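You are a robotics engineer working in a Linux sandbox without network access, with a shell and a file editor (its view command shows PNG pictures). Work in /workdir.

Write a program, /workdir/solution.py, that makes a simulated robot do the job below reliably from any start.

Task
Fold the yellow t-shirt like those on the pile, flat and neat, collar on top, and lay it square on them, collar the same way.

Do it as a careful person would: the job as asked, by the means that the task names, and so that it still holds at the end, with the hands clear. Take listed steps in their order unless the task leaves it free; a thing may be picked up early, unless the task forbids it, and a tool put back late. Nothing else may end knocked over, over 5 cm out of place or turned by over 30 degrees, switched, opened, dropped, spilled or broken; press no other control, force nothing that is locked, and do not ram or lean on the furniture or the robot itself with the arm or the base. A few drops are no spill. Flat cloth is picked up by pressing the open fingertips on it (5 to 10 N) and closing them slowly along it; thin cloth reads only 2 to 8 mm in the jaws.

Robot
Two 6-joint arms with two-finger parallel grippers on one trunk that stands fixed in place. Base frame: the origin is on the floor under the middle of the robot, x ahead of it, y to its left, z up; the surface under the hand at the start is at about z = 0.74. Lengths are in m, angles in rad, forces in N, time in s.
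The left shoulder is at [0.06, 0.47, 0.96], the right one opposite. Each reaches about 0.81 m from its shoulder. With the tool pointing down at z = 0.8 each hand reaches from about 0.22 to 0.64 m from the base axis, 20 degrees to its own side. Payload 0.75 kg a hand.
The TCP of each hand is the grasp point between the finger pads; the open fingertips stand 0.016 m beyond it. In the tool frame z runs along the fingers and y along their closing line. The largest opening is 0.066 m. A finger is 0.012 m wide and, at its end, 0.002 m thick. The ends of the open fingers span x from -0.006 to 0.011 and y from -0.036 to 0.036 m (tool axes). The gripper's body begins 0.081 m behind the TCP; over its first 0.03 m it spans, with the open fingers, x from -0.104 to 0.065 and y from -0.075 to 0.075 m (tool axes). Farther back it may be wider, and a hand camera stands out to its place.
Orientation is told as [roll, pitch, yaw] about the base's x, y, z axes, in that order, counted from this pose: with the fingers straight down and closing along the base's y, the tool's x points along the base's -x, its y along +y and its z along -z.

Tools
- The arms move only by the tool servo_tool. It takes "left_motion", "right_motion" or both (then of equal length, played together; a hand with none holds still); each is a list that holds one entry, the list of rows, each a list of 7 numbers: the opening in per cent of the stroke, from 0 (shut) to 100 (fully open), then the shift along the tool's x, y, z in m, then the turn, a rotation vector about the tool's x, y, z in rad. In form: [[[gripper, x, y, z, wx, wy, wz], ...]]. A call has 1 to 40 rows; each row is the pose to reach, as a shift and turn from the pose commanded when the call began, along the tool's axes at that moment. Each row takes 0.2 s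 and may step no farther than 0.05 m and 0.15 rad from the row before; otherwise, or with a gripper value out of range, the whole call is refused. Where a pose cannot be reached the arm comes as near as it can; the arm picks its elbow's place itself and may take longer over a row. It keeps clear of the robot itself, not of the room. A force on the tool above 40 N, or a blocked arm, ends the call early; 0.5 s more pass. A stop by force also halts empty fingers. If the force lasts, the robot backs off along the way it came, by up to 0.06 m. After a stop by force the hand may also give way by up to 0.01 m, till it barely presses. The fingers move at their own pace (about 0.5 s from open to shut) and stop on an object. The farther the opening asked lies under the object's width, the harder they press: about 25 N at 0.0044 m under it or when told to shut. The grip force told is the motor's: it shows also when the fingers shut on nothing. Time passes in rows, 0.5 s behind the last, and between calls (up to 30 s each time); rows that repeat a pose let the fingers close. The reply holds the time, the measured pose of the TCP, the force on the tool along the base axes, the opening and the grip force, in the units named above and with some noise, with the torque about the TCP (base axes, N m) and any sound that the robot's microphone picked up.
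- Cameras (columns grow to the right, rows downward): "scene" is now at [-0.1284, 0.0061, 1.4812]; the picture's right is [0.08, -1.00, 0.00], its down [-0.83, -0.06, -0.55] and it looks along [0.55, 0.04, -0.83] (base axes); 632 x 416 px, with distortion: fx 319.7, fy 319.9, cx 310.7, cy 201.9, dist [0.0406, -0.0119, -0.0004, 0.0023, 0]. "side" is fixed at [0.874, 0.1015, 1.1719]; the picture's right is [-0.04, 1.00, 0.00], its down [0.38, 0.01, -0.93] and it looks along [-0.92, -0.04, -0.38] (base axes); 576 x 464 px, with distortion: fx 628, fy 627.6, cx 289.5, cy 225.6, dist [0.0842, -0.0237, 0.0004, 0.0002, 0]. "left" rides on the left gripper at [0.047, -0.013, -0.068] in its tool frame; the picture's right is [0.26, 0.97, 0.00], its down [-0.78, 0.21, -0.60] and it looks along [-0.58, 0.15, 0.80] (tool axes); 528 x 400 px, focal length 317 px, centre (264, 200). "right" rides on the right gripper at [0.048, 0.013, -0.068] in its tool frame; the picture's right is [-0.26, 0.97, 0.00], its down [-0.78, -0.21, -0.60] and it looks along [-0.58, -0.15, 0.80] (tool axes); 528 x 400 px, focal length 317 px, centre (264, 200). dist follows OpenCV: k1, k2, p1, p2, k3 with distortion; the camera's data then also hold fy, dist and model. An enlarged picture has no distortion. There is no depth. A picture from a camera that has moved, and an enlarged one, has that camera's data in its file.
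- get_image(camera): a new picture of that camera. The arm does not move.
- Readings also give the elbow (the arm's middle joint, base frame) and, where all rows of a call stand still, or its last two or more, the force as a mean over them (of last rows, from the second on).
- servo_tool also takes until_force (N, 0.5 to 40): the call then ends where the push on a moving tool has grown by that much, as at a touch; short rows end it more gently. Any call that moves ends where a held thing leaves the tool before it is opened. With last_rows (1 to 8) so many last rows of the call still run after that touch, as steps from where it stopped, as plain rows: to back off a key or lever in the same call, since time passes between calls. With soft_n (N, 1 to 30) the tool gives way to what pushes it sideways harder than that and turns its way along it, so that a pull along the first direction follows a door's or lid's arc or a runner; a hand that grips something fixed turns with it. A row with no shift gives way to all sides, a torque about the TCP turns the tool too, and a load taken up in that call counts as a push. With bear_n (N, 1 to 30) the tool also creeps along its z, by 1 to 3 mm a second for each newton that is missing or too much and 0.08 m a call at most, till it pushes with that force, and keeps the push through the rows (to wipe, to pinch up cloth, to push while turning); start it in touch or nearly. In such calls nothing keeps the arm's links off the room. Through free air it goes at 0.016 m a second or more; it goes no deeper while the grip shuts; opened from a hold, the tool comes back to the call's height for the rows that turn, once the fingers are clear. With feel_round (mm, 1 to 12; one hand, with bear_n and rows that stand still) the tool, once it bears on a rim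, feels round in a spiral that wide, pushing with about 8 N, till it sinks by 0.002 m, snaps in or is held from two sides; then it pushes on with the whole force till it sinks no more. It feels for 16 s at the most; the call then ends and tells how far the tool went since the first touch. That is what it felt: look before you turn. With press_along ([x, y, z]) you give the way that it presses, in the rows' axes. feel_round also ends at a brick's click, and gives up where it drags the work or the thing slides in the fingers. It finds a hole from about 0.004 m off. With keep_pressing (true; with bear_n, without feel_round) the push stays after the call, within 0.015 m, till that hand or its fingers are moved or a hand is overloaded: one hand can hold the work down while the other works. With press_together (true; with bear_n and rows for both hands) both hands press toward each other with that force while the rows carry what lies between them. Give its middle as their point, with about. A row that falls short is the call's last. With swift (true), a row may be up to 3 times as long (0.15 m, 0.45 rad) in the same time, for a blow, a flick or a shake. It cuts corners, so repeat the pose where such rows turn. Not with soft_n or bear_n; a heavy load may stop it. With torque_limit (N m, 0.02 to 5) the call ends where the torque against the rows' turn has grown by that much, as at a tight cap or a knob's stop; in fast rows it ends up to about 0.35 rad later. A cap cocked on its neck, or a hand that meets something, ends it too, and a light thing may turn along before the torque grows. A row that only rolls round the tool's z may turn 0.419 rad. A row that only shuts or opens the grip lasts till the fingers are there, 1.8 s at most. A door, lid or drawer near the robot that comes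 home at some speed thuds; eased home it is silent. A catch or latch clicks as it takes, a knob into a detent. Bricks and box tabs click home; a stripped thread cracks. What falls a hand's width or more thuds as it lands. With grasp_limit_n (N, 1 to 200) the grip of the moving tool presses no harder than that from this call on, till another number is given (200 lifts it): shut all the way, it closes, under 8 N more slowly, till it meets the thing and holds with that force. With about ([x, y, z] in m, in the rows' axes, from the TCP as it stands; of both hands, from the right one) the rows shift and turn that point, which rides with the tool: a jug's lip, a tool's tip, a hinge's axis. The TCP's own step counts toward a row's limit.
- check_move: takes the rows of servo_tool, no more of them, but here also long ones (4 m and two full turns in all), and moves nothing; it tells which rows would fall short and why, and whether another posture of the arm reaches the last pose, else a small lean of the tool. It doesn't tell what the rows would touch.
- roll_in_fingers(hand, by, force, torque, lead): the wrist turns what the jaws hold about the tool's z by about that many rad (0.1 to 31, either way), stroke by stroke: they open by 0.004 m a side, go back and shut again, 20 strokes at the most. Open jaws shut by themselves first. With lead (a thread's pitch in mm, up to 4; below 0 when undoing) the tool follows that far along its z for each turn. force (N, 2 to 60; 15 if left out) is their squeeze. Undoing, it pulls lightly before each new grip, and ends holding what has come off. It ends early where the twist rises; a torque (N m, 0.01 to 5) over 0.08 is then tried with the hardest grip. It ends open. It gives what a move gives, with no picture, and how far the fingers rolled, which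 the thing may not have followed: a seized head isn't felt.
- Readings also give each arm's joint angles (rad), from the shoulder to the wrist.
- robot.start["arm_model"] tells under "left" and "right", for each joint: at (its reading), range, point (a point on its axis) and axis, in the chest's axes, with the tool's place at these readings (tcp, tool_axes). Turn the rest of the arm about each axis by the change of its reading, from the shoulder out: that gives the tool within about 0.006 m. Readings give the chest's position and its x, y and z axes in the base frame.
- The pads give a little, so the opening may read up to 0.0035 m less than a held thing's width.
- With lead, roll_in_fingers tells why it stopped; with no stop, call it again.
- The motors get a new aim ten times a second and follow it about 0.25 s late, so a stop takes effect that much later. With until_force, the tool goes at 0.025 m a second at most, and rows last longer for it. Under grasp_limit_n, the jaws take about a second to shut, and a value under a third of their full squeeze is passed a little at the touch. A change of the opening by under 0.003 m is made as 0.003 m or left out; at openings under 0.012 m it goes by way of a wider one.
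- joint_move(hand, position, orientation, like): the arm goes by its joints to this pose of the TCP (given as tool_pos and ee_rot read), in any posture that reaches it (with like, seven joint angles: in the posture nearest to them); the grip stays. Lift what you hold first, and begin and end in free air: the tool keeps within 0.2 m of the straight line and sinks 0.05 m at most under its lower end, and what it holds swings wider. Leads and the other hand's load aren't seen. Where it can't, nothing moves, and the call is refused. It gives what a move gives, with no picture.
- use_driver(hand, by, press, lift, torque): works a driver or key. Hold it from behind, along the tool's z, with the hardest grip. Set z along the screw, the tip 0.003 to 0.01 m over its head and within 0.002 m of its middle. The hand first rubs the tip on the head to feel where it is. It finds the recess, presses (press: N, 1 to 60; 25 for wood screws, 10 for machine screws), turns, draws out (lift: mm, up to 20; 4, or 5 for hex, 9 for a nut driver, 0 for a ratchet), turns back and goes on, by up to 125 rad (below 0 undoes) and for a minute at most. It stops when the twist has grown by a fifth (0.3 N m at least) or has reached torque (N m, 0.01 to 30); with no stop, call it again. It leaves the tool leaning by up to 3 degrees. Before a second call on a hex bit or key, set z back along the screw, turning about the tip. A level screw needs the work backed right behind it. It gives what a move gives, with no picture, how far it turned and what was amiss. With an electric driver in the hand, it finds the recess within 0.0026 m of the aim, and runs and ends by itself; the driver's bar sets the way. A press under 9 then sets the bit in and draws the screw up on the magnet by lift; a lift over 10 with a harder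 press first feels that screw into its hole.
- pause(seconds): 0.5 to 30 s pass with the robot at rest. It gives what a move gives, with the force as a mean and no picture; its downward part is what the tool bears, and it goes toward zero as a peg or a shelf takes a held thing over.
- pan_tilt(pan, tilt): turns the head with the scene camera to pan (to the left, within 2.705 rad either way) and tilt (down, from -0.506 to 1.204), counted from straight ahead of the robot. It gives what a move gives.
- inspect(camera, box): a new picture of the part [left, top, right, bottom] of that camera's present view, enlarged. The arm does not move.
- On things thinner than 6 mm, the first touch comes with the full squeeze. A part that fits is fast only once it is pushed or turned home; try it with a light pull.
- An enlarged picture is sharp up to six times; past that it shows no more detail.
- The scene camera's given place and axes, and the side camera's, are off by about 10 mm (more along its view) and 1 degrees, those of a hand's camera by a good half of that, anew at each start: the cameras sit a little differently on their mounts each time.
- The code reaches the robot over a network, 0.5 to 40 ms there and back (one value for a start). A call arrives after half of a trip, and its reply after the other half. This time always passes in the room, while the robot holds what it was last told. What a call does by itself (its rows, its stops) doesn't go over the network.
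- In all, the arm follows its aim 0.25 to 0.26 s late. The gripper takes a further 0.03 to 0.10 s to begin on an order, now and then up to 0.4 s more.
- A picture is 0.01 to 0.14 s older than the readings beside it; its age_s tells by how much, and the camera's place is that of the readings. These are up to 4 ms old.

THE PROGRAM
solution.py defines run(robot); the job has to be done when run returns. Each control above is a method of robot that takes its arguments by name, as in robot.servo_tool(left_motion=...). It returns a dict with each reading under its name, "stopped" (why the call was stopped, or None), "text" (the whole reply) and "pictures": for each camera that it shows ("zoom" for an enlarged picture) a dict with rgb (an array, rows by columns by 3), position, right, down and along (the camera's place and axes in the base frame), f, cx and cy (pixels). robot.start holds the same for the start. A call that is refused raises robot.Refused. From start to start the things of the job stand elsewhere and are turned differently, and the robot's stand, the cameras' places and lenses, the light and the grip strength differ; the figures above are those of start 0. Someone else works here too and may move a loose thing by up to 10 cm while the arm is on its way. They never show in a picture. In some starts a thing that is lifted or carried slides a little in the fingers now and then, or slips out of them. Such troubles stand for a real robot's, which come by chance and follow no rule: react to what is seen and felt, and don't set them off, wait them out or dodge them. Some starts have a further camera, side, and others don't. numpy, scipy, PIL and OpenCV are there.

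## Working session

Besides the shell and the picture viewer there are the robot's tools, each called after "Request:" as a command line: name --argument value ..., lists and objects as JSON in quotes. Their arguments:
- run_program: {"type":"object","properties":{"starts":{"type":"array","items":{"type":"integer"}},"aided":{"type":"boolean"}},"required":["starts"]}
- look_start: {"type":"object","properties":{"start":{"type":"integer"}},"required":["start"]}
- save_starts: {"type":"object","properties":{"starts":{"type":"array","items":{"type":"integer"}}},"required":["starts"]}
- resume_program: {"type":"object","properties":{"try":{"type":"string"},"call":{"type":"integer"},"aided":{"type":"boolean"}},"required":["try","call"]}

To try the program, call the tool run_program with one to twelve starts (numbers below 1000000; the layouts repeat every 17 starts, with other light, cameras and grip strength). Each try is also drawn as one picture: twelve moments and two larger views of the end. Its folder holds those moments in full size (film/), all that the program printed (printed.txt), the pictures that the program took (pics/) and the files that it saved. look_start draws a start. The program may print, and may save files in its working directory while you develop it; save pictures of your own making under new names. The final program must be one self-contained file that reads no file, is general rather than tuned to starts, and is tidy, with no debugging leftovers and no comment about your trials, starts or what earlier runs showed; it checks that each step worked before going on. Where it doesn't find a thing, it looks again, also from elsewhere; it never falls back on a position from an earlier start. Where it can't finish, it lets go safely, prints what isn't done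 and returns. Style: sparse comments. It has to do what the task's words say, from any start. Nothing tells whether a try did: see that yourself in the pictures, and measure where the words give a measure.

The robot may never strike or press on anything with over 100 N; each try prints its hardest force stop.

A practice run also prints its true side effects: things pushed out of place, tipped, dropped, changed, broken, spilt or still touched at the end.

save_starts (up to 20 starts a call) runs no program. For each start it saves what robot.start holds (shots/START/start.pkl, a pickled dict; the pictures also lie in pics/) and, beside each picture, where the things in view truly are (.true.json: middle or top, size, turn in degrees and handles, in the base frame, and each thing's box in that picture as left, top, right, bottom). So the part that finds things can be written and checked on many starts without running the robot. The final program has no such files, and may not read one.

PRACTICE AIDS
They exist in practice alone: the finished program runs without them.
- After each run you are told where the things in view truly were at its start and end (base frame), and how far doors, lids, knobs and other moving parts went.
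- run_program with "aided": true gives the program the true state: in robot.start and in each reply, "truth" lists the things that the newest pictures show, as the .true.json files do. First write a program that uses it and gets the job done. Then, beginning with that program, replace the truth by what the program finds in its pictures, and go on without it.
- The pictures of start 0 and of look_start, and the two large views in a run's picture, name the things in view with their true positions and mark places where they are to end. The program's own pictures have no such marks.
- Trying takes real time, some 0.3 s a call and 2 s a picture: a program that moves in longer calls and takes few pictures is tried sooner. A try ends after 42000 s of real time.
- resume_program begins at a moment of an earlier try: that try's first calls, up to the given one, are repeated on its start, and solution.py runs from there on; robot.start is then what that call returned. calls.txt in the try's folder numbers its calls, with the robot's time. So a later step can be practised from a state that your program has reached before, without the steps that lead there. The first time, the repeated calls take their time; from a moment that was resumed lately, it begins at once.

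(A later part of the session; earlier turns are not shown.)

```bash
sort /tmp/fuzz.txt | uniq -c | sort -rn | cut -c1-200 | head -30; cd /workdir/runs; for d in 028_*; do echo == $d; grep -E "^\[|FAILED|FLAW|^setback|on pile|^tuck|flat score|LOST|^STOP|FLIP|JAM|PUSH SET" $d/log.txt | sed "s/'//g" | awk '/^\[/{l=$0; next} {if(l!="")print l; l=""; print}' | cut -c1-170; tail -40 $d/log.txt | grep -o "real=[0-9]*" | tail -1; done
```

```text
     47 Not done: the shirt is not folded on the pile in its place; the pile would not slide up to the shirt
     35 Not done: the shirt is not folded on the pile in its place; the cloth slipped
     30 Not done: the shirt is not folded on the pile in its place; the shirt would not lie flat
     17 Not done: the shirt is not folded on the pile in its place; a move was stopped
      8 Not done: the shirt is not folded on the pile in its place; the pile would not slide back
      7 Not done: the shirt is not folded on the pile in its place; no hand can push the pile
      3 Not quite done: the folded shirt is not the size of the others; the pile is not quite back in its place; the shirt does not lie square on the pile; the sides are not folded evenly
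      3 Not quite done: the folded shirt is not the size of the others; the pile is not quite back in its place; the shirt does not lie square on the pile
      2 Not quite done: the pile is not quite back in its place; the shirt does not lie square on the pile; the sides are not folded evenly
      1 ValueError: zero-size array to reduction operation maximum which has no identity
      1 Not quite done: the pile is not quite back in its place; the shirt does not lie square on the pile
      1 Not done: the shirt is not folded on the pile in its place; the pile is not in sight
      1 CRASH 173 lean.py", line 1421, in run
      1 
numpy/_core/fromnumeric.py:3860: RuntimeWarning: Mean of empty slice.
      1 
numpy/_core/_methods.py:144: RuntimeWarning: invalid value encountered in divide
      1   return _methods._mean(a, axis=axis, dtype=dtype,
      1   ret = ret.dtype.type(ret / rcount)
      1   File "/tmp/clean.py", line 1405, in do
      1   File "/tmp/clean.py", line 1215, in fold_half
      1   File "/tmp/clean.py", line 1203, in take_shoulders
      1     ~~~~~~~~~~~~~~^^^^^^^^^^^^^
      1     ~~~~~~^^
      1     self.fold_half(view, frame)
      1     return umr_maximum(a, axis, None, out, keepdims, initial, where)
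      1     job.do()
      1     edges, collar = self.take_shoulders(view, frame)
      1     collar = u[abs(v) < 0.075].max()
      1                     ~~~~~~~~~~~~~~~~~~~^^^^^^^^^^^^^
      1 
== 028_start117
[ends]
flat score 0.67 yoke 0.98 [0.247 0.001] 180
FLAW forced at gate 1
FAILED forced at gate 1
[ends, pair, ends, pair, ends, pair]
flat score 0.85 yoke 0.84 [0.243 0.001] 179
on pile [-0.002 -0.008] -3 edges [[-0.0, -0.018], [-0.002, 0.004]]
real=9460
== 028_start118
[ends]
flat score 0.78 yoke 0.98 [0.255 0.029] 178
on pile [-0.002 -0.005] 2 edges [[0.005, -0.006], [-0.008, 0.002]]
FLAW forced at gate 4
FAILED forced at gate 4
[drawn, ends, pair]
flat score 0.74 yoke 0.98 [0.309 0.101] 164
FLIPPED [0.564, 0.904, 0.0, 1.333, 3.065, 0.487, 0.808]
FLAW the folded shirt is not the size of the others
FAILED the folded shirt is not the size of the others
[drawn]
STOP t=421.5 real=10312  
setback a move was stopped
[drawn]
STOP t=441.2 real=10819  
setback a move was stopped
FLIPPED [0.707, -0.054, 0.0, 2.014, 2.824, -0.935, 3.063]
[drawn, ends, pair]
setback the fingers came up empty
[drawn, ends, pair]
setback the fingers came up empty
[drawn, ends, pair, drawn, ends]
FAILED the shirt would not lie flat
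real=14085
== 028_start119
[ends]
flat score 0.68 yoke 0.97 [0.25  0.001] -180
on pile [-0.002 -0.002] -2 edges [[0.005, -0.009], [-0.007, 0.006]]
FLAW forced at gate 4
FAILED forced at gate 4
[ends, pair]
flat score 0.46 yoke 0.43 [0.697 0.065] 14
[ends, pair, hem]
flat score 0.49 yoke 0.51 [ 0.297 -0.041] -174
[ends, pair, hem, hem, ends]
flat score 0.69 yoke 0.99 [ 0.247 -0.006] -179
on pile [-0.002  0.003] 2 edges [[0.005, -0.006], [-0.004, 0.011]]
JAM 1 [0.318 0.095] z -1.5 lag [0. 0. 0.] F [-3.1, 3.4, 1.9] 
real=12823
== 028_start120
[ends, ends, pair]
flat score 0.65 yoke 1.0 [0.247 0.001] 180
FLAW forced at gate 2
FAILED forced at gate 2
[drawn, ends, ends, pair]
STOP t=271.2 real=6859  
setback a move was stopped
[drawn, ends, ends, pair]
STOP t=283.3 real=7217  
setback a move was stopped
[drawn, ends, ends, pair]
STOP t=290.8 real=7373  
setback a move was stopped
[drawn, ends, ends, pair, pair, ends, pair]
flat score 0.53 yoke 0.73 [0.367 0.119] 151
[drawn, ends, ends, pair, pair, ends, pair, hem]
flat score 0.83 yoke 0.99 [0.271 0.016] 178
on pile [0.    0.003] -2 edges [[0.007, 0.001], [-0.005, 0.007]]
real=14576
== 028_start122
[ends, pair]
flat score 0.84 yoke 0.97 [0.246 0.023] 177
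FLAW forced at gate 1
FAILED forced at gate 1
[drawn, ends, ends, pair, ends, pair]
flat score 0.68 yoke 0.99 [0.244 0.003] 179
on pile [-0.     0.001] 0 edges [[0.005, -0.005], [-0.003, 0.007]]
real=10623
== 028_start124
[ends, pair]
flat score 0.66 yoke 0.99 [0.244 0.012] 178
on pile [-0.002  0.005] 0 edges [[0.004, 0.005], [-0.008, 0.003]]
real=4461
== 028_start126
[ends, pair]
flat score 0.87 yoke 0.98 [0.244 0.006] 179
FLAW forced at gate 2
FAILED forced at gate 2
[drawn, ends, pair, ends, pair, ends, pair]
LOST t=306.7 real=7979  
setback the cloth slipped
[drawn, ends, pair, ends, pair, ends, pair]
LOST t=321.2 real=8352  
setback the cloth slipped
[drawn, ends, pair, ends, pair, ends, pair]
LOST t=335.7 real=8793  
setback the cloth slipped
[drawn, ends, pair, ends, pair, ends, pair]
LOST t=350.4 real=9196  
setback the cloth slipped
[drawn, ends, pair, ends, pair, ends, pair]
LOST t=365.4 real=9552  
setback the cloth slipped
[drawn, ends, pair, ends, pair, ends, pair]
LOST t=380.0 real=9920  
setback the cloth slipped
[drawn, ends, pair, ends, pair, ends, pair]
LOST t=394.5 real=10270  
setback the cloth slipped
[drawn, ends, pair, ends, pair, ends, pair]
LOST t=408.9 real=10575  
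setback the cloth slipped
[drawn, ends, pair, ends, pair, ends, pair]
LOST t=423.6 real=10934  
setback the cloth slipped
[drawn, ends, pair, ends, pair, ends, pair, drawn, ends, pair]
flat score 0.73 yoke 0.98 [0.247 0.013] 178
STOP t=553.5 real=14437 stopped in row 2 (right hand): the force on the tool passed its limit at 40 N (the readings are from after the stop); the commanded pose is now th
FAILED a move was stopped
[]
FAILED the shirt would not lie flat
real=14437
== 028_start129
[ends, pair]
flat score 0.7 yoke 0.99 [0.245 0.005] 179
on pile [ 0.002 -0.001] 2 edges [[0.008, -0.008], [-0.002, 0.005]]
FLAW forced at gate 4
FAILED forced at gate 4
[ends, pair, ends, pair, ends, pair]
flat score 0.79 yoke 0.99 [ 0.248 -0.008] -180
on pile [-0.005 -0.002] -3 edges [[0.001, -0.001], [-0.009, 0.0]]
real=12721
== 028_start130
[ends, pair]
flat score 0.81 yoke 0.99 [0.246 0.017] 178
on pile [ 0.003 -0.005] -3 edges [[0.001, -0.004], [0.004, -0.001]]
real=4789
== 028_start131
[ends, pair]
flat score 0.82 yoke 0.98 [0.245 0.003] -180
on pile [-0.003  0.002] 0 edges [[0.002, -0.006], [-0.008, 0.009]]
FLAW forced at gate 4
FAILED forced at gate 4
[drawn, drawn, drawn, ends, pair]
flat score 0.82 yoke 1.0 [0.276 0.045] 173
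on pile [-0.005  0.001] -3 edges [[-0.002, -0.004], [-0.003, 0.005]]
real=11225
== 028_start132
[drawn, drawn, ends, pair]
STOP t=119.0 real=2911  
setback a move was stopped
[drawn, drawn, ends, pair, ends, pair]
flat score 0.52 yoke 0.67 [0.289 0.021] 173
[drawn, drawn, ends, pair, ends, pair, hem, ends]
flat score 0.67 yoke 0.99 [ 0.243 -0.008] -179
FLAW forced at gate 2
FAILED forced at gate 2
[drawn, ends]
flat score 0.46 yoke 0.72 [0.383 0.146] 153
[drawn, ends, hem, drawn, ends, pair]
flat score 0.52 yoke 0.83 [0.436 0.148] 109
[drawn, ends, hem, drawn, ends, pair, hem]
FAILED the shirt would not lie flat
[]
FAILED the shirt would not lie flat
real=14047
== 028_start133
[ends, pair]
flat score 0.84 yoke 0.97 [0.251 0.086] 171
JAM 11 [ 0.342 -0.101] z 3.1 lag [0. 0. 0.] F [2.2, 3.0, -2.8] stopped in row 1 (right hand): the force on the tool passed its limit at 40 N (the readings are from after 
on pile [ 0.002 -0.009] -3 edges [[0.008, -0.015], [-0.0, 0.0]]
FLAW forced at gate 4
FAILED forced at gate 4
[drawn, ends, pair]
flat score 0.55 yoke 0.6 [0.343 0.159] 151
[drawn, ends, pair, hem, pair]
flat score 0.74 yoke 0.97 [0.249 0.036] 177
JAM 12 [ 0.332 -0.089] z 4.5 lag [0. 0. 0.] F [2.3, 3.1, -1.1] stopped in row 1 (right hand): the force on the tool passed its limit at 40 N (the readings are from after 
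on pile [-0.007 -0.001] -5 edges [[-0.005, -0.01], [-0.006, 0.001]]
real=12008
```

```bash
cd /workdir/dev; ls -la *.py *.sh | head -80; wc -l core.py e1.py see.py shape.py act.py push.py job.py; cat fin.sh; cat mk.sh
```

```text
-rw-r--r-- 1 agent agent 11064 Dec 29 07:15 act.py
-rw-r--r-- 1 agent agent  6525 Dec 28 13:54 act_007.py
-rw-r--r-- 1 agent agent  9492 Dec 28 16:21 act_011.py
-rw-r--r-- 1 agent agent  9930 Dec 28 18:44 act_012.py
-rw-r--r-- 1 agent agent 10205 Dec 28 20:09 act_013.py
-rw-r--r-- 1 agent agent 10080 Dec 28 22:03 act_014.py
-rw-r--r-- 1 agent agent 10069 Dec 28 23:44 act_019.py
-rw-r--r-- 1 agent agent 10438 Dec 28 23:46 act_020.py
-rw-r--r-- 1 agent agent 10539 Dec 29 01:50 act_021.py
-rw-r--r-- 1 agent agent 10539 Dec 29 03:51 act_024.py
-rw-r--r-- 1 agent agent 10817 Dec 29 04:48 act_025.py
-rw-r--r-- 1 agent agent 10817 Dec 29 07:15 act_026.py
-rw-r--r-- 1 agent agent  4766 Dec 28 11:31 act_old.py
-rw-r--r-- 1 agent agent  1960 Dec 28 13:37 big.py
-rw-r--r-- 1 agent agent  1209 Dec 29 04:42 cal1.py
-rw-r--r-- 1 agent agent  2182 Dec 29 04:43 cal2.py
-rw-r--r-- 1 agent agent  2262 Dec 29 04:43 cal3.py
-rw-r--r-- 1 agent agent   984 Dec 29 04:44 cal4.py
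-rw-r--r-- 1 agent agent  2424 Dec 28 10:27 cal_test.py
-rw-r--r-- 1 agent agent 10171 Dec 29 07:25 core.py
-rw-r--r-- 1 agent agent  7914 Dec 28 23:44 core_019.py
-rw-r--r-- 1 agent agent  8084 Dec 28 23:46 core_020.py
-rw-r--r-- 1 agent agent  8083 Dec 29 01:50 core_021.py
-rw-r--r-- 1 agent agent  8083 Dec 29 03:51 core_024.py
-rw-r--r-- 1 agent agent  9640 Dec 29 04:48 core_025.py
-rw-r--r-- 1 agent agent  9676 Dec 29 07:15 core_026.py
-rw-r--r-- 1 agent agent   863 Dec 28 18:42 corners.py
-rw-r--r-- 1 agent agent  1310 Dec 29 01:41 cs.py
-rw-r--r-- 1 agent agent  1240 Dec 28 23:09 d3.py
-rw-r--r-- 1 agent agent  4109 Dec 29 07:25 dry.py
-rw-r--r-- 1 agent agent  2895 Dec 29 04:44 e1.py
-rw-r--r-- 1 agent agent  3604 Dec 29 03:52 exp25.py
-rw-r--r-- 1 agent agent  1403 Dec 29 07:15 exp27.py
-rw-r--r-- 1 agent agent  3953 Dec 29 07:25 fake.py
-rwxr-xr-x 1 agent agent   350 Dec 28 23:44 fin.sh
-rw-r--r-- 1 agent agent   465 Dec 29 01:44 fs.py
-rw-r--r-- 1 agent agent  3395 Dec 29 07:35 fuzz.py
-rw-r--r-- 1 agent agent   923 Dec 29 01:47 hg.py
-rw-r--r-- 1 agent agent  1197 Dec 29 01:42 hp.py
-rw-r--r-- 1 agent agent   805 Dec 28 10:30 ik.py
-rw-r--r-- 1 agent agent 27559 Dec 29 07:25 job.py
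-rw-r--r-- 1 agent agent 13408 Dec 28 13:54 job_007.py
-rw-r--r-- 1 agent agent 17386 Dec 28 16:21 job_011.py
-rw-r--r-- 1 agent agent 23160 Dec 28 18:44 job_012.py
-rw-r--r-- 1 agent agent 18861 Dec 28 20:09 job_013.py
-rw-r--r-- 1 agent agent 21278 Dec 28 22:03 job_014.py
-rw-r--r-- 1 agent agent 21278 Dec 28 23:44 job_018.py
-rw-r--r-- 1 agent agent 24778 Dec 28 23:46 job_020.py
-rw-r--r-- 1 agent agent 26793 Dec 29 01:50 job_021.py
-rw-r--r-- 1 agent agent 26793 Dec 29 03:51 job_024.py
-rw-r--r-- 1 agent agent 26859 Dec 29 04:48 job_025.py
-rw-r--r-- 1 agent agent 27123 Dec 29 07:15 job_026.py
-rw-r--r-- 1 agent agent   956 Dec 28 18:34 jp.py
-rw-r--r-- 1 agent agent   960 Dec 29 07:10 jp2.py
-rw-r--r-- 1 agent agent   553 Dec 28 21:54 land.py
-rw-r--r-- 1 agent agent   611 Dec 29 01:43 lf.py
-rw-r--r-- 1 agent agent   837 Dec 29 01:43 lf2.py
-rwxr-xr-x 1 agent agent   164 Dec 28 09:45 mk.sh
-rw-r--r-- 1 agent agent   644 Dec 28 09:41 mont.py
-rw-r--r-- 1 agent agent  1014 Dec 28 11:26 mt.py
-rw-r--r-- 1 agent agent  1548 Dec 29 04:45 op.py
-rw-r--r-- 1 agent agent   918 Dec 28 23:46 pg.py
-rw-r--r-- 1 agent agent   472 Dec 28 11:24 piles.py
-rw-r--r-- 1 agent agent   883 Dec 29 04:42 pl.py
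-rw-r--r-- 1 agent agent  4721 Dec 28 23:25 planb.py
-rw-r--r-- 1 agent agent   288 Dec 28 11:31 pr.py
-rw-r--r-- 1 agent agent  1007 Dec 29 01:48 pres.py
-rw-r--r-- 1 agent agent   923 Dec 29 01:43 ps.py
-rw-r--r-- 1 agent agent  2204 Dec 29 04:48 psim.py
-rw-r--r-- 1 agent agent   900 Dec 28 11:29 pt.py
-rw-r--r-- 1 agent agent  5198 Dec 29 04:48 push.py
-rw-r--r-- 1 agent agent  8520 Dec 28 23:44 push_019.py
-rw-r--r-- 1 agent agent  4746 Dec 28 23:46 push_020.py
-rw-r--r-- 1 agent agent  4745 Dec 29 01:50 push_021.py
-rw-r--r-- 1 agent agent  4745 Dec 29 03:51 push_024.py
-rw-r--r-- 1 agent agent  4894 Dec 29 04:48 push_025.py
-rw-r--r-- 1 agent agent  5198 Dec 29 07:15 push_026.py
-rw-r--r-- 1 agent agent   268 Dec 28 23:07 r1.py
-rw-r--r-- 1 agent agent  1332 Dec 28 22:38 r2.py
-rw-r--r-- 1 agent agent   864 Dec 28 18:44 refit.py
  261 core.py
   54 e1.py
  261 see.py
  147 shape.py
  222 act.py
   87 push.py
  514 job.py
 1546 total
#!/bin/bash
cd /workdir/dev; cat core.py see.py shape.py act.py push.py job.py | grep -v '#D$' | python3 -c "
import sys,re
s=sys.stdin.read()
s=re.sub(r'\n{4,}','\n\n\n',s); s=re.sub(r'\n\n\n(    )',r'\n\n\1',s)
open('../solution.py','w').write(s)"; python3 -m py_compile ../solution.py && echo built; python3 -m pyflakes ../solution.py 2>/dev/null
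#!/bin/bash
# usage: mk.sh file...   (concatenated into solution.py)
cd /workdir/dev; cat "$@" > ../solution.py; python3 -m py_compile ../solution.py && echo built
```

```bash
cd /workdir/dev; cat job.py
```

```text
class Spreader(Hands):
    """From a heap to a shirt that lies flat and face down, its collar toward the robot."""

    def look(self, z=TABLE + 0.006):
        view = self.eyes.seek(lambda: self.eyes.shirt(z), 'yellow shirt')
        keep(self, view, sys._getframe(1).f_code.co_name)  #D
        return view

    def find_pile(self):
        self.pile = self.eyes.seek(self.eyes.pile, 'pile').frame
        return self.pile

    def take_ends(self, view, ends, hover=0.04):
        self.pinch({h: (view.hold(h, xy, 0.016), heading(view.outward(xy))) for h, xy in ends.items()}, view.centre, hover=hover)

    def share(self, view, ends):
        """Gives each hand one of two points, or None where they are out of reach."""
        for left, right in (sorted(ends, key=lambda p: -p[1]), sorted(ends, key=lambda p: p[1])):
            hands = {'left': left, 'right': right}
            if left[1] > right[1] - 0.03 and np.linalg.norm(left - right) > 0.21 and \
                    all(np.linalg.norm(view.hold(h, xy) - xy) < 0.05 for h, xy in hands.items()):
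                return hands

    def draw_out(self, view, point):
        """Hangs the shirt from one point and draws it out to the left; the hand keeps hold."""
        self.take_ends(view, {'left': point}, 0.07)
        start, end = A(0.33, -0.12), A(0.46, min(0.42, self.eyes.left_edge - 0.1))
        R = tool(self.yaw['left'])
        self.carry([{'left': (lift(start + A(0.03, 0.08), 1.2), R), 'step': 0.08}, {'left': (lift(start, 1.31), R), 'step': 0.06},
                    {'left': (None,), 'rows': 2}] +
                   [{'left': (lift(xy, z), R), 'step': 0.07} for xy, z in trail(start, end, 1.3, TABLE + 0.03)], swift=True)

    def lay_out(self, drop):
        """Stretches the shirt between the hands and lays it down toward the robot."""
        rim = A([0.27, -0.28], [0.33, -0.26], [0.39, -0.21], [0.45, -0.18], [0.56, -0.17])
        y = next((y for y in np.arange(0.0, 0.1, 0.005) if gap_to(self.pile, rim + A(0, y)).min() > 0.011), 0.1)
        top = TABLE + drop + 0.03
        span = self.hold_up(A(0.53, y + 0.02), top, 0.56) + 0.005
        far, near = A(0.62, y), A(0.27, y)
        self.carry([self.pair(far, top - 0.03, span)] + [self.pair(xy, z, span) for xy, z in trail(far, near, top - 0.03, TABLE + 0.008)],
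                   step=0.06, swift=True)
        self.ends = [self.tip(h) for h in HANDS]
        self.let_go()

    def front_faces_me(self):
        mid = (self.arms.pos('left') + self.arms.pos('right')) / 2
        chest = mid + np.array([[(0, y, z) for y in np.arange(-0.12, 0.12, RES)] for z in np.arange(-0.38, -0.18, RES)])
        cam = self.eyes.zoom(chest.reshape(-1, 3))
        im = cv2.remap(cam['rgb'], project(self.eyes.fixed(cam), chest).astype(np.float32), None, cv2.INTER_LINEAR).astype(np.float32)
        cv2.imwrite('hanging%02d.png' % N[0], im[:, :, ::-1]); log('leaf', leaf_in(im, ~near_to(~colours(im)[0], 5)).sum())  #D
        return leaf_in(im, ~near_to(~colours(im)[0], 5)).sum() > 25

    def lane(self):
        """Start and end of the line along which the shirt is laid, slanted as far as keeps it off the pile."""
        for s in np.arange(0, 1.01, 0.05):
            near, far = A(0.205, 0.15 * s), A(0.655, 0.035 * s)
            if gap_to(self.pile, Frame(far - 0.405 * unit(far - near), heading(near - far))(RIM * (1, 0.9))).min() > 0.008:
                break
        return near, far

    def free_sleeves(self, y, span):
        """Lays the top of the hanging shirt on its back and peels it off, so that the sleeves hang on the side that will lie up."""
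        down_and_up = (0.58, 0.44), (0.45, 0.315), (0.33, 0.18), (0.28, 0.11), (0.28, 0.11), (0.34, 0.2), (0.46, 0.33), (0.54, 0.45)
        self.carry([self.pair(A(x, y), TABLE + z, span) for x, z in down_and_up], step=0.06, swift=True)

    def lay_by_hem(self, view, corners, may_turn=True):
        """Hangs the shirt by its hem corners and lays it face down, hem away, still held; turns it round first if need be."""
        along = heading(corners['left'] - corners['right'])
        holds = {}
        for h, xy in corners.items():
            yaw = pinch_yaw(h, view.hold(h, xy), along)
            holds[h] = view.hold(h, xy, 0.012, yaw, 0.015), yaw
        self.pinch(holds, view.centre, opening=0.03)
        near, far = self.lane()
        top = TABLE + 0.44
        span = self.hold_up(A(0.45, near[1] / 2 + 0.02), top, 0.3) + 0.004
        face_up = view.leaf.sum() > 60 and min(xy[0] for xy in corners.values()) > view.centre[0] + 0.08
        if may_turn and (face_up or self.front_faces_me()):
            start, end = A(0.45, 0.2), A(0.39, -0.02)
            legs = [self.pair(start, top, span, 0.5)]
            legs += [self.pair(xy, z, span - 0.01, t) for (xy, z), t in zip(trail(start, end, top - 0.12, TABLE + 0.015), (1.0, 1.45, 1.7, 1.75))]
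            self.carry(legs, step=0.06, swift=True)
            spots = {'left': self.tip('right'), 'right': self.tip('left')}
            self.let_go()
            view = self.look()
            out = unit(spots['left'] - spots['right'])
            corners = {h: view.nearest(spots[h] + 0.04 * SIDE[h] * out + 0.03 * spin(-np.pi / 2) @ out) for h in HANDS}
            return self.lay_by_hem(view, corners, False)
        self.free_sleeves(near[1] / 2 + 0.02, span)
        slant = heading(far - near)
        self.carry([self.pair(near, top, span, slant), {**self.pair(near, top - 0.012, span, slant), 'rows': 2}] +
                   [self.pair(xy, z, span, slant) for xy, z in trail(near, far, top - 0.012, TABLE + 0.008)], step=0.055, swift=True)
        self.yaw = {h: self.yaw[h] + slant for h in HANDS}
        st(self.arms, 'laid')  #D

    def hem_corners(self, view):
        match = Match(view, BOTTOM)
        log('hem score', round(match.score, 2))  #D
        if match.score > 0.86:
            return self.share(view, [view.nearest(match.frame(HEM * (1, s) + A(-0.02, 0.02 * s))) for s in (1, -1)])

    def sleeve_ends(self, view):
        match, s = max(((Match(view, TOP & (RIM[:, 1] * s > 0.05)), s) for s in (1, -1)), key=lambda m: m[0].score)
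        log('sleeve score', round(match.score, 2))  #D
        if match.score > 0.84:
            local = match.frame.local(view.edge)
            other = view.edge[np.argmax(local @ A(0.5, -s) - 2 * np.maximum(-0.2 - local[:, 0], 0))]
            return self.share(view, [view.nearest(match.frame(CUFF * (1, s) + A(0, 0.02 * s))), other])

    def free_corner(self, view):
        """The corner that hung lowest between the last two holds, and how low."""
        depth = (view.edge - self.ends[0]) @ spin(np.pi / 2) @ unit(self.ends[1] - self.ends[0])
        return view.edge[abs(depth).argmax()], abs(depth).max()

    def next_corners(self, view):
        corner, depth = self.free_corner(view)
        ends = [view.nearest(p + 0.04 * unit(p - q)) for p, q in (self.ends, self.ends[::-1])]
        ends.sort(key=lambda p: abs(np.linalg.norm(p - corner) - 0.3))
        if depth > 0.16:
            return self.share(view, [corner, ends[0]]) or self.share(view, [corner, ends[1]])

    def loose_tip(self, view, done):
        tips = [t for t in view.tips() if np.linalg.norm(view.hold('left', t[1]) - t[1]) < 0.04] or [(0, view.centre, A(0, 0))]
        if done[-1:] in (['ends'], ['pair']):
            corner = self.free_corner(view)[0]
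            return min(tips, key=lambda t: np.linalg.norm(t[1] - corner))[1]
        if done[-1:] == ['drawn']:
            tips = sorted(tips, key=lambda t: -np.linalg.norm(t[1] - A(0.46, 0.42)))
            return tips[min(len(tips) - 1, int(done[-2:] == ['drawn'] * 2 and len(done) % 2 == 0))][1]
        return max(tips, key=lambda t: t[0] - 0.06 * t[2] @ outward('left', t[1]))[1]

    def lies_flat(self, view):
        match = Match(view, RIM[:, 0] > -0.35)
        collar = match.fit[YOKE].mean()
        log('flat score', round(match.score, 2), 'yoke', round(collar, 2), match.frame.origin.round(3), round(np.degrees(match.frame.angle)))  #D
        if match.score > 0.5 and collar > 0.7 and abs(match.frame.angle) > 2.7 and view.leaf.sum() < 15:
            return match.frame

    def spread(self):
        """Gives the flat shirt's frame; the hands still hold its hem corners."""
        done = []
        for _ in range(24):
            view = self.look()
            log(done)  #D
            if time.time() - T0 > GUARD: break  #D
            pile = self.eyes.pile(glance=True)
            self.pile = pile.frame if pile.found else self.pile
            hem = done[-3:] != ['hem'] * 3 and self.hem_corners(view)
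            pair = done[-2:] != ['pair'] * 2 and (self.sleeve_ends(view) or done[-1:] == ['ends'] and self.next_corners(view))
            try:
                if hem:
                    self.lay_by_hem(view, hem)
                    frame = self.lies_flat(self.look())
                    if frame:
                        return frame
                    self.let_go(50)
                    done.append('hem')
                elif pair:
                    self.take_ends(view, pair)
                    self.lay_out(0.42)
                    done.append('pair')
                else:
                    self.draw_out(view, self.loose_tip(view, done))
                    view = self.look()
                    end = view.farthest(self.tip('left'))
                    length = np.linalg.norm(end - self.tip('left'))
                    log('length', length)  #D
                    if length > 0.385 and np.linalg.norm(view.hold('right', end) - end) < 0.04:
                        self.take_ends(view, {'right': end})
                        self.lay_out(0.33)
                        done.append('ends')
                    else:
                        self.let_go()
                        done.append('drawn')
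            except Setback:
                log('setback', sys.exc_info()[1])  #D
                self.put_down()
        raise Setback('the shirt would not lie flat')

    def put_down(self):
        a = self.arms
        holding = [h for h in self.held if not self.empty(h) and a.aim(h)[0][2] > 0.87]
        if holding:
            a.go({h: self.place(h, A(0.38, 0.1 + 0.17 * SIDE[h]), TABLE + 0.06, tool()) for h in holding}, step=0.07, swift=True)
        self.let_go()


class Folder(Spreader):
    """From the flat shirt to a folded one, its fold toward the robot."""

    HALF_WIDTH = 0.078

    def arch(self, h, goal, height, drift=0.0):
        start = self.tip(h)
        self.carry([{h: self.place(h, start + t * (goal - start) + t ** 0.7 * drift, TABLE + 0.02 + up * height)}
                    for t, up in ((0.2, 0.75), (0.5, 1.0), (0.8, 0.7), (1.0, 0.2))], step=0.035)

    def turn_in(self, h, frame, to):
        """Lays what the hand holds on the shirt, this far from its middle line."""
        u, v = frame.local(self.tip(h))
        goal = frame(A(u + 0.003, -SIDE[h] * to))
        self.arch(h, goal, min(0.045, 0.5 * abs(abs(v) - to)))
        self.set_down({h: (goal, TABLE + 0.012, None)})
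        self.let_go(40, hands=(h,))

    def take_side(self, h, view, frame, xy):
        """Pinches the cloth just inside its side at xy; gives the place held, along the shirt and out from its middle."""
        yaw = pinch_yaw(h, view.hold(h, xy), frame.angle)
        self.pinch({h: (view.hold(h, xy, 0.01, yaw, 0.015), yaw)}, frame(frame.local(xy) * (0.95, 0)), opening=0.03, rise=0.01)
        return frame.local(self.tip(h)) * (1, -SIDE[h])

    def fold_flap(self, h, view, frame):
        """Takes the sleeve on the hand's side and folds that side in, drawing the side seam taut."""
        s, station, pull = -SIDE[h], -0.13, 0.015
        u, v = self.take_side(h, view, frame, frame(A(station, s * reach_out(view, frame, s, station))))
        to = 2 * self.HALF_WIDTH - v + 0.04
        self.arch(h, frame(A(u, s * to)), 0.25 * (v - to) + 0.016, pull * way(frame.angle))
        edge = reach_out(self.look(), frame, s, -0.062, 0.023)
        log('   flap from', round(u, 3), round(v, 3), 'at', frame.local(self.tip(h)).round(3), 'edge', round(edge, 3))  #D
        to = s * frame.local(self.tip(h))[1] - np.clip(2 * (edge + 0.003 - self.HALF_WIDTH), -0.008, 0.05)
        self.set_down({h: (frame(A(u + pull, s * to)), TABLE + 0.018, None)})
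        self.let_go(45, frame(A(0, -0.01 * s)) - frame.origin)

    def fold_sides(self, frame):
        for h in HANDS:
            self.turn_in(h, frame, 2 * self.HALF_WIDTH - 0.129)
        view = self.look()
        neck = Match(view, SHOULDERS, frame).frame.origin
        frame = Frame(neck, heading(neck - frame(A(-0.4, 0))))
        log('refit', frame.origin.round(3), round(np.degrees(frame.angle), 1))  #D
        self.profile(view, frame)  #D
        for h in HANDS:
            self.fold_flap(h, view, frame)
            view = self.look()
            self.profile(view, frame)  #D
        for tucks_left in (2, 1, 0):
            frame = centred(view, frame)
            v = frame.local(view.edge)[:, 1]
            if abs(v).max() < self.HALF_WIDTH + 0.027 or not tucks_left:
                break
            h = 'right' if v[abs(v).argmax()] > 0 else 'left'
            log('tuck', h, frame.local(view.edge[abs(v).argmax()]).round(3))  #D
            out = self.take_side(h, view, frame, view.edge[abs(v).argmax()])[1]
            self.turn_in(h, frame, 2 * self.HALF_WIDTH - out - 0.005)
            view = self.look()
            self.profile(view, frame)  #D
        widths = [sum(reach_out(view, frame, s, u, 0.025) for s in (1, -1)) for u in np.arange(-0.025, -0.4, -0.05)]
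        self.require(0.13 < min(widths) and max(widths) < 0.197, 'the sides are not folded evenly')
        return view, frame

    def profile(self, view, frame):  #D
        for h in HANDS: log('   profile', h, [int(1000 * reach_out(view, frame, -SIDE[h], k, 0.025)) for k in np.arange(-0.025, -0.42, -0.05)])  #D

    def take_shoulders(self, view, frame):
        """Nips both edges of the strip below the collar; gives the points taken and how far the collar stands beyond them."""
        for attempt in range(3):
            u, v = frame.local(view.edge).T
            collar = u[abs(v) < 0.075].max()
            station = min(collar - 0.055, frame.local(A(0.275, frame.origin[1]))[0])
            edges = {h: frame(A(station, -SIDE[h] * reach_out(view, frame, -SIDE[h], station))) for h in HANDS}
            thinner = self.nip({h: (edges[h], way(frame.angle + SIDE[h] * np.pi / 2)) for h in HANDS}, 0.04 + 0.004 * attempt, 0.42, 0.008)
            close(self, 'nipped')  #D
            if thinner > (0.0025 if attempt < 2 else 0.001):
                return edges, collar - station
            self.unnip()
            view = self.look()
        raise Setback('the shoulders were not caught')

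    def fold_half(self, view, frame):
        """Rolls the shoulders over in a low arc, which keeps the sleeves inside, and lays them on the hem."""
        edges, collar = self.take_shoulders(view, frame)
        start, span = (edges['left'] + edges['right']) / 2, np.linalg.norm(edges['left'] - edges['right']) - 0.012
        yaw = wrap(frame.angle + np.pi)

        def leg(xy, z, rolled, ease=0.0):
            half = (span - ease) / 2 * way(yaw + np.pi / 2)
            return {'spin': 0.25, **{h: self.place(h, xy + SIDE[h] * half, TABLE + z, edge_tool(
                h, yaw + 0.15 * rolled * SIDE[h], 0.9 + 0.1 * rolled, 2.75 * rolled * SIDE[h])) for h in HANDS}}

        rise = (0.02, 0.052, 0.12, 0.012), (0.08, 0.064, 0.4), (0.17, 0.068, 0.65)
        self.carry([leg(start + x * way(yaw), *rest) for x, *rest in rise], step=0.04, swift=True)
        close(self, 'raised')  #D
        u, v = frame.local(self.look().edge).T
        end = u < u.min() + 0.04
        middle = end & (abs(v - v[end].mean()) < 0.05)
        hem = np.median(u[middle]) if middle.any() and np.ptp(v[end]) > 0.08 else u.min()
        corners = v[u < hem + 0.07]
        goal = frame(A(hem - 0.066 + collar, np.clip((corners.min() + corners.max()) / 2, -0.02, 0.02)))
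        log('hem end', round(hem, 3), 'goal', goal.round(3), 'from', start.round(3), 'span', round(span, 3))  #D
        fall = (0.75, 0.062, 0.87), (0.97, 0.052, 1.0)
        self.carry([leg(start + t * (goal - start), *rest) for t, *rest in fall] + [{**leg(goal, 0.026, 1.0), 'step': 0.025}], step=0.035, swift=True)
        st(self.arms, 'landed')  #D
        close(self, 'landed')  #D
        self.unclasp()

    def bundle(self, about, ground):
        bundle = Bundle(self.look(ground + 0.017), about)
        bundle.flaw()  #D
        return bundle

    def require(self, fine, flaw):
        """Starts the job afresh over a flaw, or notes it when no try is left."""
        self.gates = getattr(self, 'gates', 0) + 1  #D
        if self.gates == V('force') and fine: fine, flaw = False, 'forced at gate %d' % self.gates  #D
        if not fine:
            log('FLAW', flaw)  #D
            if self.tries_left:
                raise Setback(flaw)
            self.flaws.add(flaw)


class Job(Folder):
    """The folded shirt keeps its shape only between two hands, and only one reaches the pile.

    So the pile is slid up to the shirt, takes it on, and is slid back to its place."""

    def __init__(self, robot):
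        super().__init__(robot)
        self.pile = self.home = None
        self.pile_away = False
        self.skew = {h: 0.0 for h in HANDS}
        self.tries_left = 0
        self.flaws = set()

    def push(self, h, tips, turns, lean):
        """Runs the open fingertips along this track, so low that they meet the lowest shirt; gives whether they got to its end."""
        a = self.arms
        run = np.r_[0, np.cumsum(np.linalg.norm(np.diff(tips, axis=0), axis=1))]
        marks = np.linspace(0, run[-1], int(run[-1] / 0.03) + 2)
        track = [A(*(np.interp(s, run, v) for v in (*tips.T, turns))) for s in marks]
        twist = nearest_yaw(h, tips[4], turns[4]) - turns[4] - self.skew[h]

        def pose(k, z):
            R = tool(track[k][2] + twist, lean * way(track[k][2]))
            return lift(track[k][:2], z) - 0.016 * R[:, 2], R

        self.carry({h: (*pose(0, TABLE + 0.14), 100)}, step=0.1, swift=True)
        if self.eyes.has_moved(self.pile):
            log('PILE MOVED')  #D
            self.park((h,))
            return False
        if not self.pile_away and np.linalg.norm(self.pile.origin - self.home.origin) > 0.033:
            self.home = self.pile
        self.pile_away = True
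        self.touch_down({h: pose(0, TABLE + 0.01)}, 100 * STROKE, 10, again=True)
        level = self.tip_height(h) + 0.004
        if level > TABLE + 0.02:
            raise Setback('the fingers came down on the pile')
        a.go({h: pose(0, level + 0.004)})
        k, snags, lag = 1, 0, 0.004 * way(turns[0]) @ outward(h, tips[0]) - 0.002
        log('   level', level.round(4), 'risen', self.tip_height(h).round(4))  #D
        while k < len(track) and snags < 2:
            free = a.go({h: pose(k, level - lag)}, step=0.031) and self.lag(h)[:2] @ way(track[k][2]) > -0.018 and a.r[h + '_force'][2] < 18
            log('   seg' if free else 'JAM', k, self.tip(h).round(3), 'z', round(1000 * (self.tip_height(h) - level), 1), 'lag', (1000 * self.lag(h)).round(), 'F', a.r[h + '_force'], a.r['stopped'] or '')  #D
            if free:
                k, lag = k + 1, np.clip(self.lag(h)[2], -0.012, 0.006)
            else:
                snags += 1
                a.go({h: (a.pos(h) + lift(-0.014 * way(track[k][2]), 0.012),)})
                p, R = a.pose(h)
                self.touch_down({h: (p + (level - self.tip_height(h)) * UP, R)}, 100 * STROKE, 10, 0.015, again=True)
                level = min(self.tip_height(h) + 0.006, level + 0.005)
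        close(self, 'pushed', (h,))  #D
        a.go([{h: (a.aim(h)[0] + lift(-back * way(track[k - 1][2]), up),)} for back, up in ((0.018, 0.008), (0.024, 0.1))])
        self.park((h,))
        self.pile = Frame(self.pile.origin, self.pile.angle + track[k - 1][2] - turns[0])
        return k == len(track)

    def slide_pile(self, find, goal, pushes, near, square):
        """Pushes the pile, which find() locates, until it lies at the goal; learns how each hand is turned from its reading."""
        self.pile = find()
        for ease in np.linspace(1, 1.6, 13):
            log('pile at', self.pile.origin.round(3), round(np.degrees(self.pile.angle)), 'goal', goal.origin.round(3), round(np.degrees(goal.angle)), self.skew)  #D
            if np.linalg.norm(self.pile.origin - goal.origin) < ease * near and abs(wrap(self.pile.angle - goal.angle)) < ease * square:
                return True
            h, tips, turns, lean = pushes.first(self.pile, goal)
            try:
                whole = self.push(h, tips, turns, lean)
            except Setback:
                log('PUSH SETBACK', sys.exc_info()[1])  #D
                whole, pushes.run_up = False, min(pushes.run_up + 0.018, 0.07)
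                self.park()
            meant, self.pile = self.pile.angle, find()
            if whole and np.linalg.norm(tips[-1] - tips[1]) > 0.07:
                self.skew[h] = np.clip(self.skew[h] + 0.5 * np.clip(wrap(self.pile.angle - meant), -0.15, 0.15), -0.15, 0.15)
        return False

    def fetch_pile(self, bundle):
        frame = bundle.frame
        place = frame(A(-(bundle.size[0] + FOLDED[0]) / 2 - 0.04, 0))
        dock = Frame(np.maximum(place, (0.322 + 0.09 * abs(np.sin(frame.angle)), -1)), frame.angle)
        rim = frame(traced(BOX * bundle.size, 0.035)[0])
        if not self.slide_pile(self.find_pile, dock, Pushes(ANY_LEAN, rim[rim[:, 0] < frame.origin[0]]), 0.025, 0.15):
            raise Setback('the pile would not slide up to the shirt')

    def take_fold(self, about):
        """Nips both corners of the fold; gives the bundle and the points held in its frame."""
        for attempt in range(3):
            bundle = self.bundle(about, TABLE)
            inward = {h: way(bundle.frame.angle - SIDE[h] * np.pi / 4) for h in HANDS}
            corners = {h: bundle.edge[np.argsort(bundle.edge @ inward[h])[:8]].mean(0) for h in HANDS}
            thinner = self.nip({h: (corners[h], inward[h]) for h in HANDS}, 0.048 + 0.003 * attempt, 0.55, 0.012)
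            close(self, 'corners')  #D
            if thinner > 0.003:
                return bundle, {h: bundle.frame.local(corners[h] + 0.012 * inward[h]) for h in HANDS}
            self.unnip()
        raise Setback('the fold was not caught')

    def draw_onto_pile(self, about):
        """Lifts the fold so high that the rest of the shirt only brushes over the pile, and lays it down square."""
        bundle, holds = self.take_fold(about)
        pile = self.eyes.pile()
        log('pile seen', pile.found and self.pile.local(pile.frame.origin).round(3))  #D
        if pile.found and np.linalg.norm(pile.frame.origin - self.pile.origin) > 0.02:
            self.pile = pile.frame
        middle = (holds['left'] + holds['right']) / 2
        start, end = self.pile.local(bundle.frame(middle)), middle + A(0.014, 0)

        def poses(t, z):
            in_line = min(1.0, t / 0.35)
            frame = Frame(self.pile(start + A(t, in_line) * (end - start)), self.pile.angle + (1 - in_line) * wrap(bundle.frame.angle - self.pile.angle))
            return {h: (frame(holds[h] - middle), PILE_TOP + z, edge_tool(h, frame.angle + SIDE[h] * (np.pi / 4 - 0.2 * t), 0.55 - 0.3 * t))
                    for h in HANDS}

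        arc = (0.02, 0.02), (0.1, 0.065), (0.3, 0.1), (0.5, 0.12), (0.72, 0.12), (0.87, 0.08), (0.97, 0.04)
        for part in arc[:2], arc[2:]:
            self.carry([{h: self.place(h, *pose) for h, pose in poses(t, z).items()} for t, z in part], step=0.025)
            st(self.arms, 'towing')  #D
        self.set_down(poses(1.0, 0.022))
        close(self, 'there')  #D
        self.unnip()

    def stack(self, about):
        bundle = self.bundle(about, TABLE)
        shot(self, 'folded')  #D
        self.require(not bundle.flaw(), bundle.flaw())
        self.fetch_pile(bundle)
        self.draw_onto_pile(bundle.frame.angle)
        bundle = self.bundle(self.pile.angle, PILE_TOP)
        shot(self, 'stacked')  #D
        self.require(not bundle.flaw(), bundle.flaw())
        edges = np.percentile(self.pile.local(bundle.edge), (0, 100), axis=0) - A(-FOLDED, FOLDED) / 2
        askew = wrap(bundle.frame.angle - self.pile.angle)
        log('on pile', self.pile.local(bundle.frame.origin).round(3), round(np.degrees(askew)), 'edges', edges.round(3).tolist())  #D
        self.require(abs(edges).max() < 0.023 and abs(askew) < 0.15, 'the shirt does not lie square on the pile')
        return bundle

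    def return_pile(self, bundle):
        under = Frame(bundle.frame.local(self.pile.origin), self.pile.angle - bundle.frame.angle)

        def find():
            top = self.bundle(self.pile.angle, PILE_TOP).frame
            return Frame(top(under.origin), top.angle + under.angle)

        if not self.slide_pile(find, self.home, Pushes(FORWARD_LEAN), 0.02, 0.17):
            self.flaws.add('the pile is not quite back in its place')
        shot(self, 'home')  #D

    def clear_up(self):
        """Lifts the shirt clear of the pile, if it lies on it, and puts the pile back."""
        view = self.look(PILE_TOP)
        for _ in range(3):
            gap = gap_to(self.pile, view.points)
            if (gap < -0.01).sum() < 300 or self.eyes.pile().found:
                break
            firm = (view.depth[view.mask] > 0.015) & reaches('left', view.points)
            on_top = firm & (gap < -0.03)
            i = np.argmax(view.points[:, 1] - 9 * ~on_top) if on_top.any() else np.argmax(gap - 9 * ~firm)
            self.pinch({'left': (view.points[i], 0.0)}, view.centre, hover=0.06, ground=PILE_TOP if on_top.any() else TABLE)
            self.carry([{'left': (lift(xy, z),)} for xy, z in ((view.points[i], 1.2), (A(0.45, 0.33), 1.2), (A(0.5, 0.36), 0.8))], step=0.06, swift=True)
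            self.let_go()
            view = self.look(PILE_TOP)
        if not self.slide_pile(self.find_pile, self.home, Pushes(ANY_LEAN, view.edge[::25]), 0.02, 0.17):
            raise Setback('the pile would not slide back')
        self.pile_away = False

    def do(self, tries=4):
        tries = V('tries')  #D
        self.calibrate()
        self.home = self.find_pile()
        log('pile', self.pile.origin, np.degrees(self.pile.angle))  #D
        for self.tries_left in reversed(range(tries)):
            try:
                view, frame = self.fold_sides(self.spread())
                self.fold_half(view, frame)
                bundle = self.stack(wrap(frame.angle + np.pi))
                break
            except Setback as why:
                log('FAILED', why)  #D
                print('Setback:', why)
                self.put_down()
                if self.pile_away:
                    self.clear_up()
                if not self.tries_left:
                    raise
        self.return_pile(bundle)


GUARD = 14000  #D
def V(name): return {'tries': 3, 'force': (4, 2, 4, 1, 4, 0)[VARIANT % 6]}[name]  #D


def run(robot):
    global VARIANT; VARIANT = layout(robot) if shirt(robot.start) else 5  #D
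    job = Job(robot)
    try:
        job.do()
    except (Setback, robot.Refused) as why:
        job.put_down()
        print('Not done: the shirt is not folded on the pile in its place;', why)
        return
    print('Not quite done: ' + '; '.join(sorted(job.flaws)) if job.flaws else 'Done: the folded shirt lies on the pile.')
```

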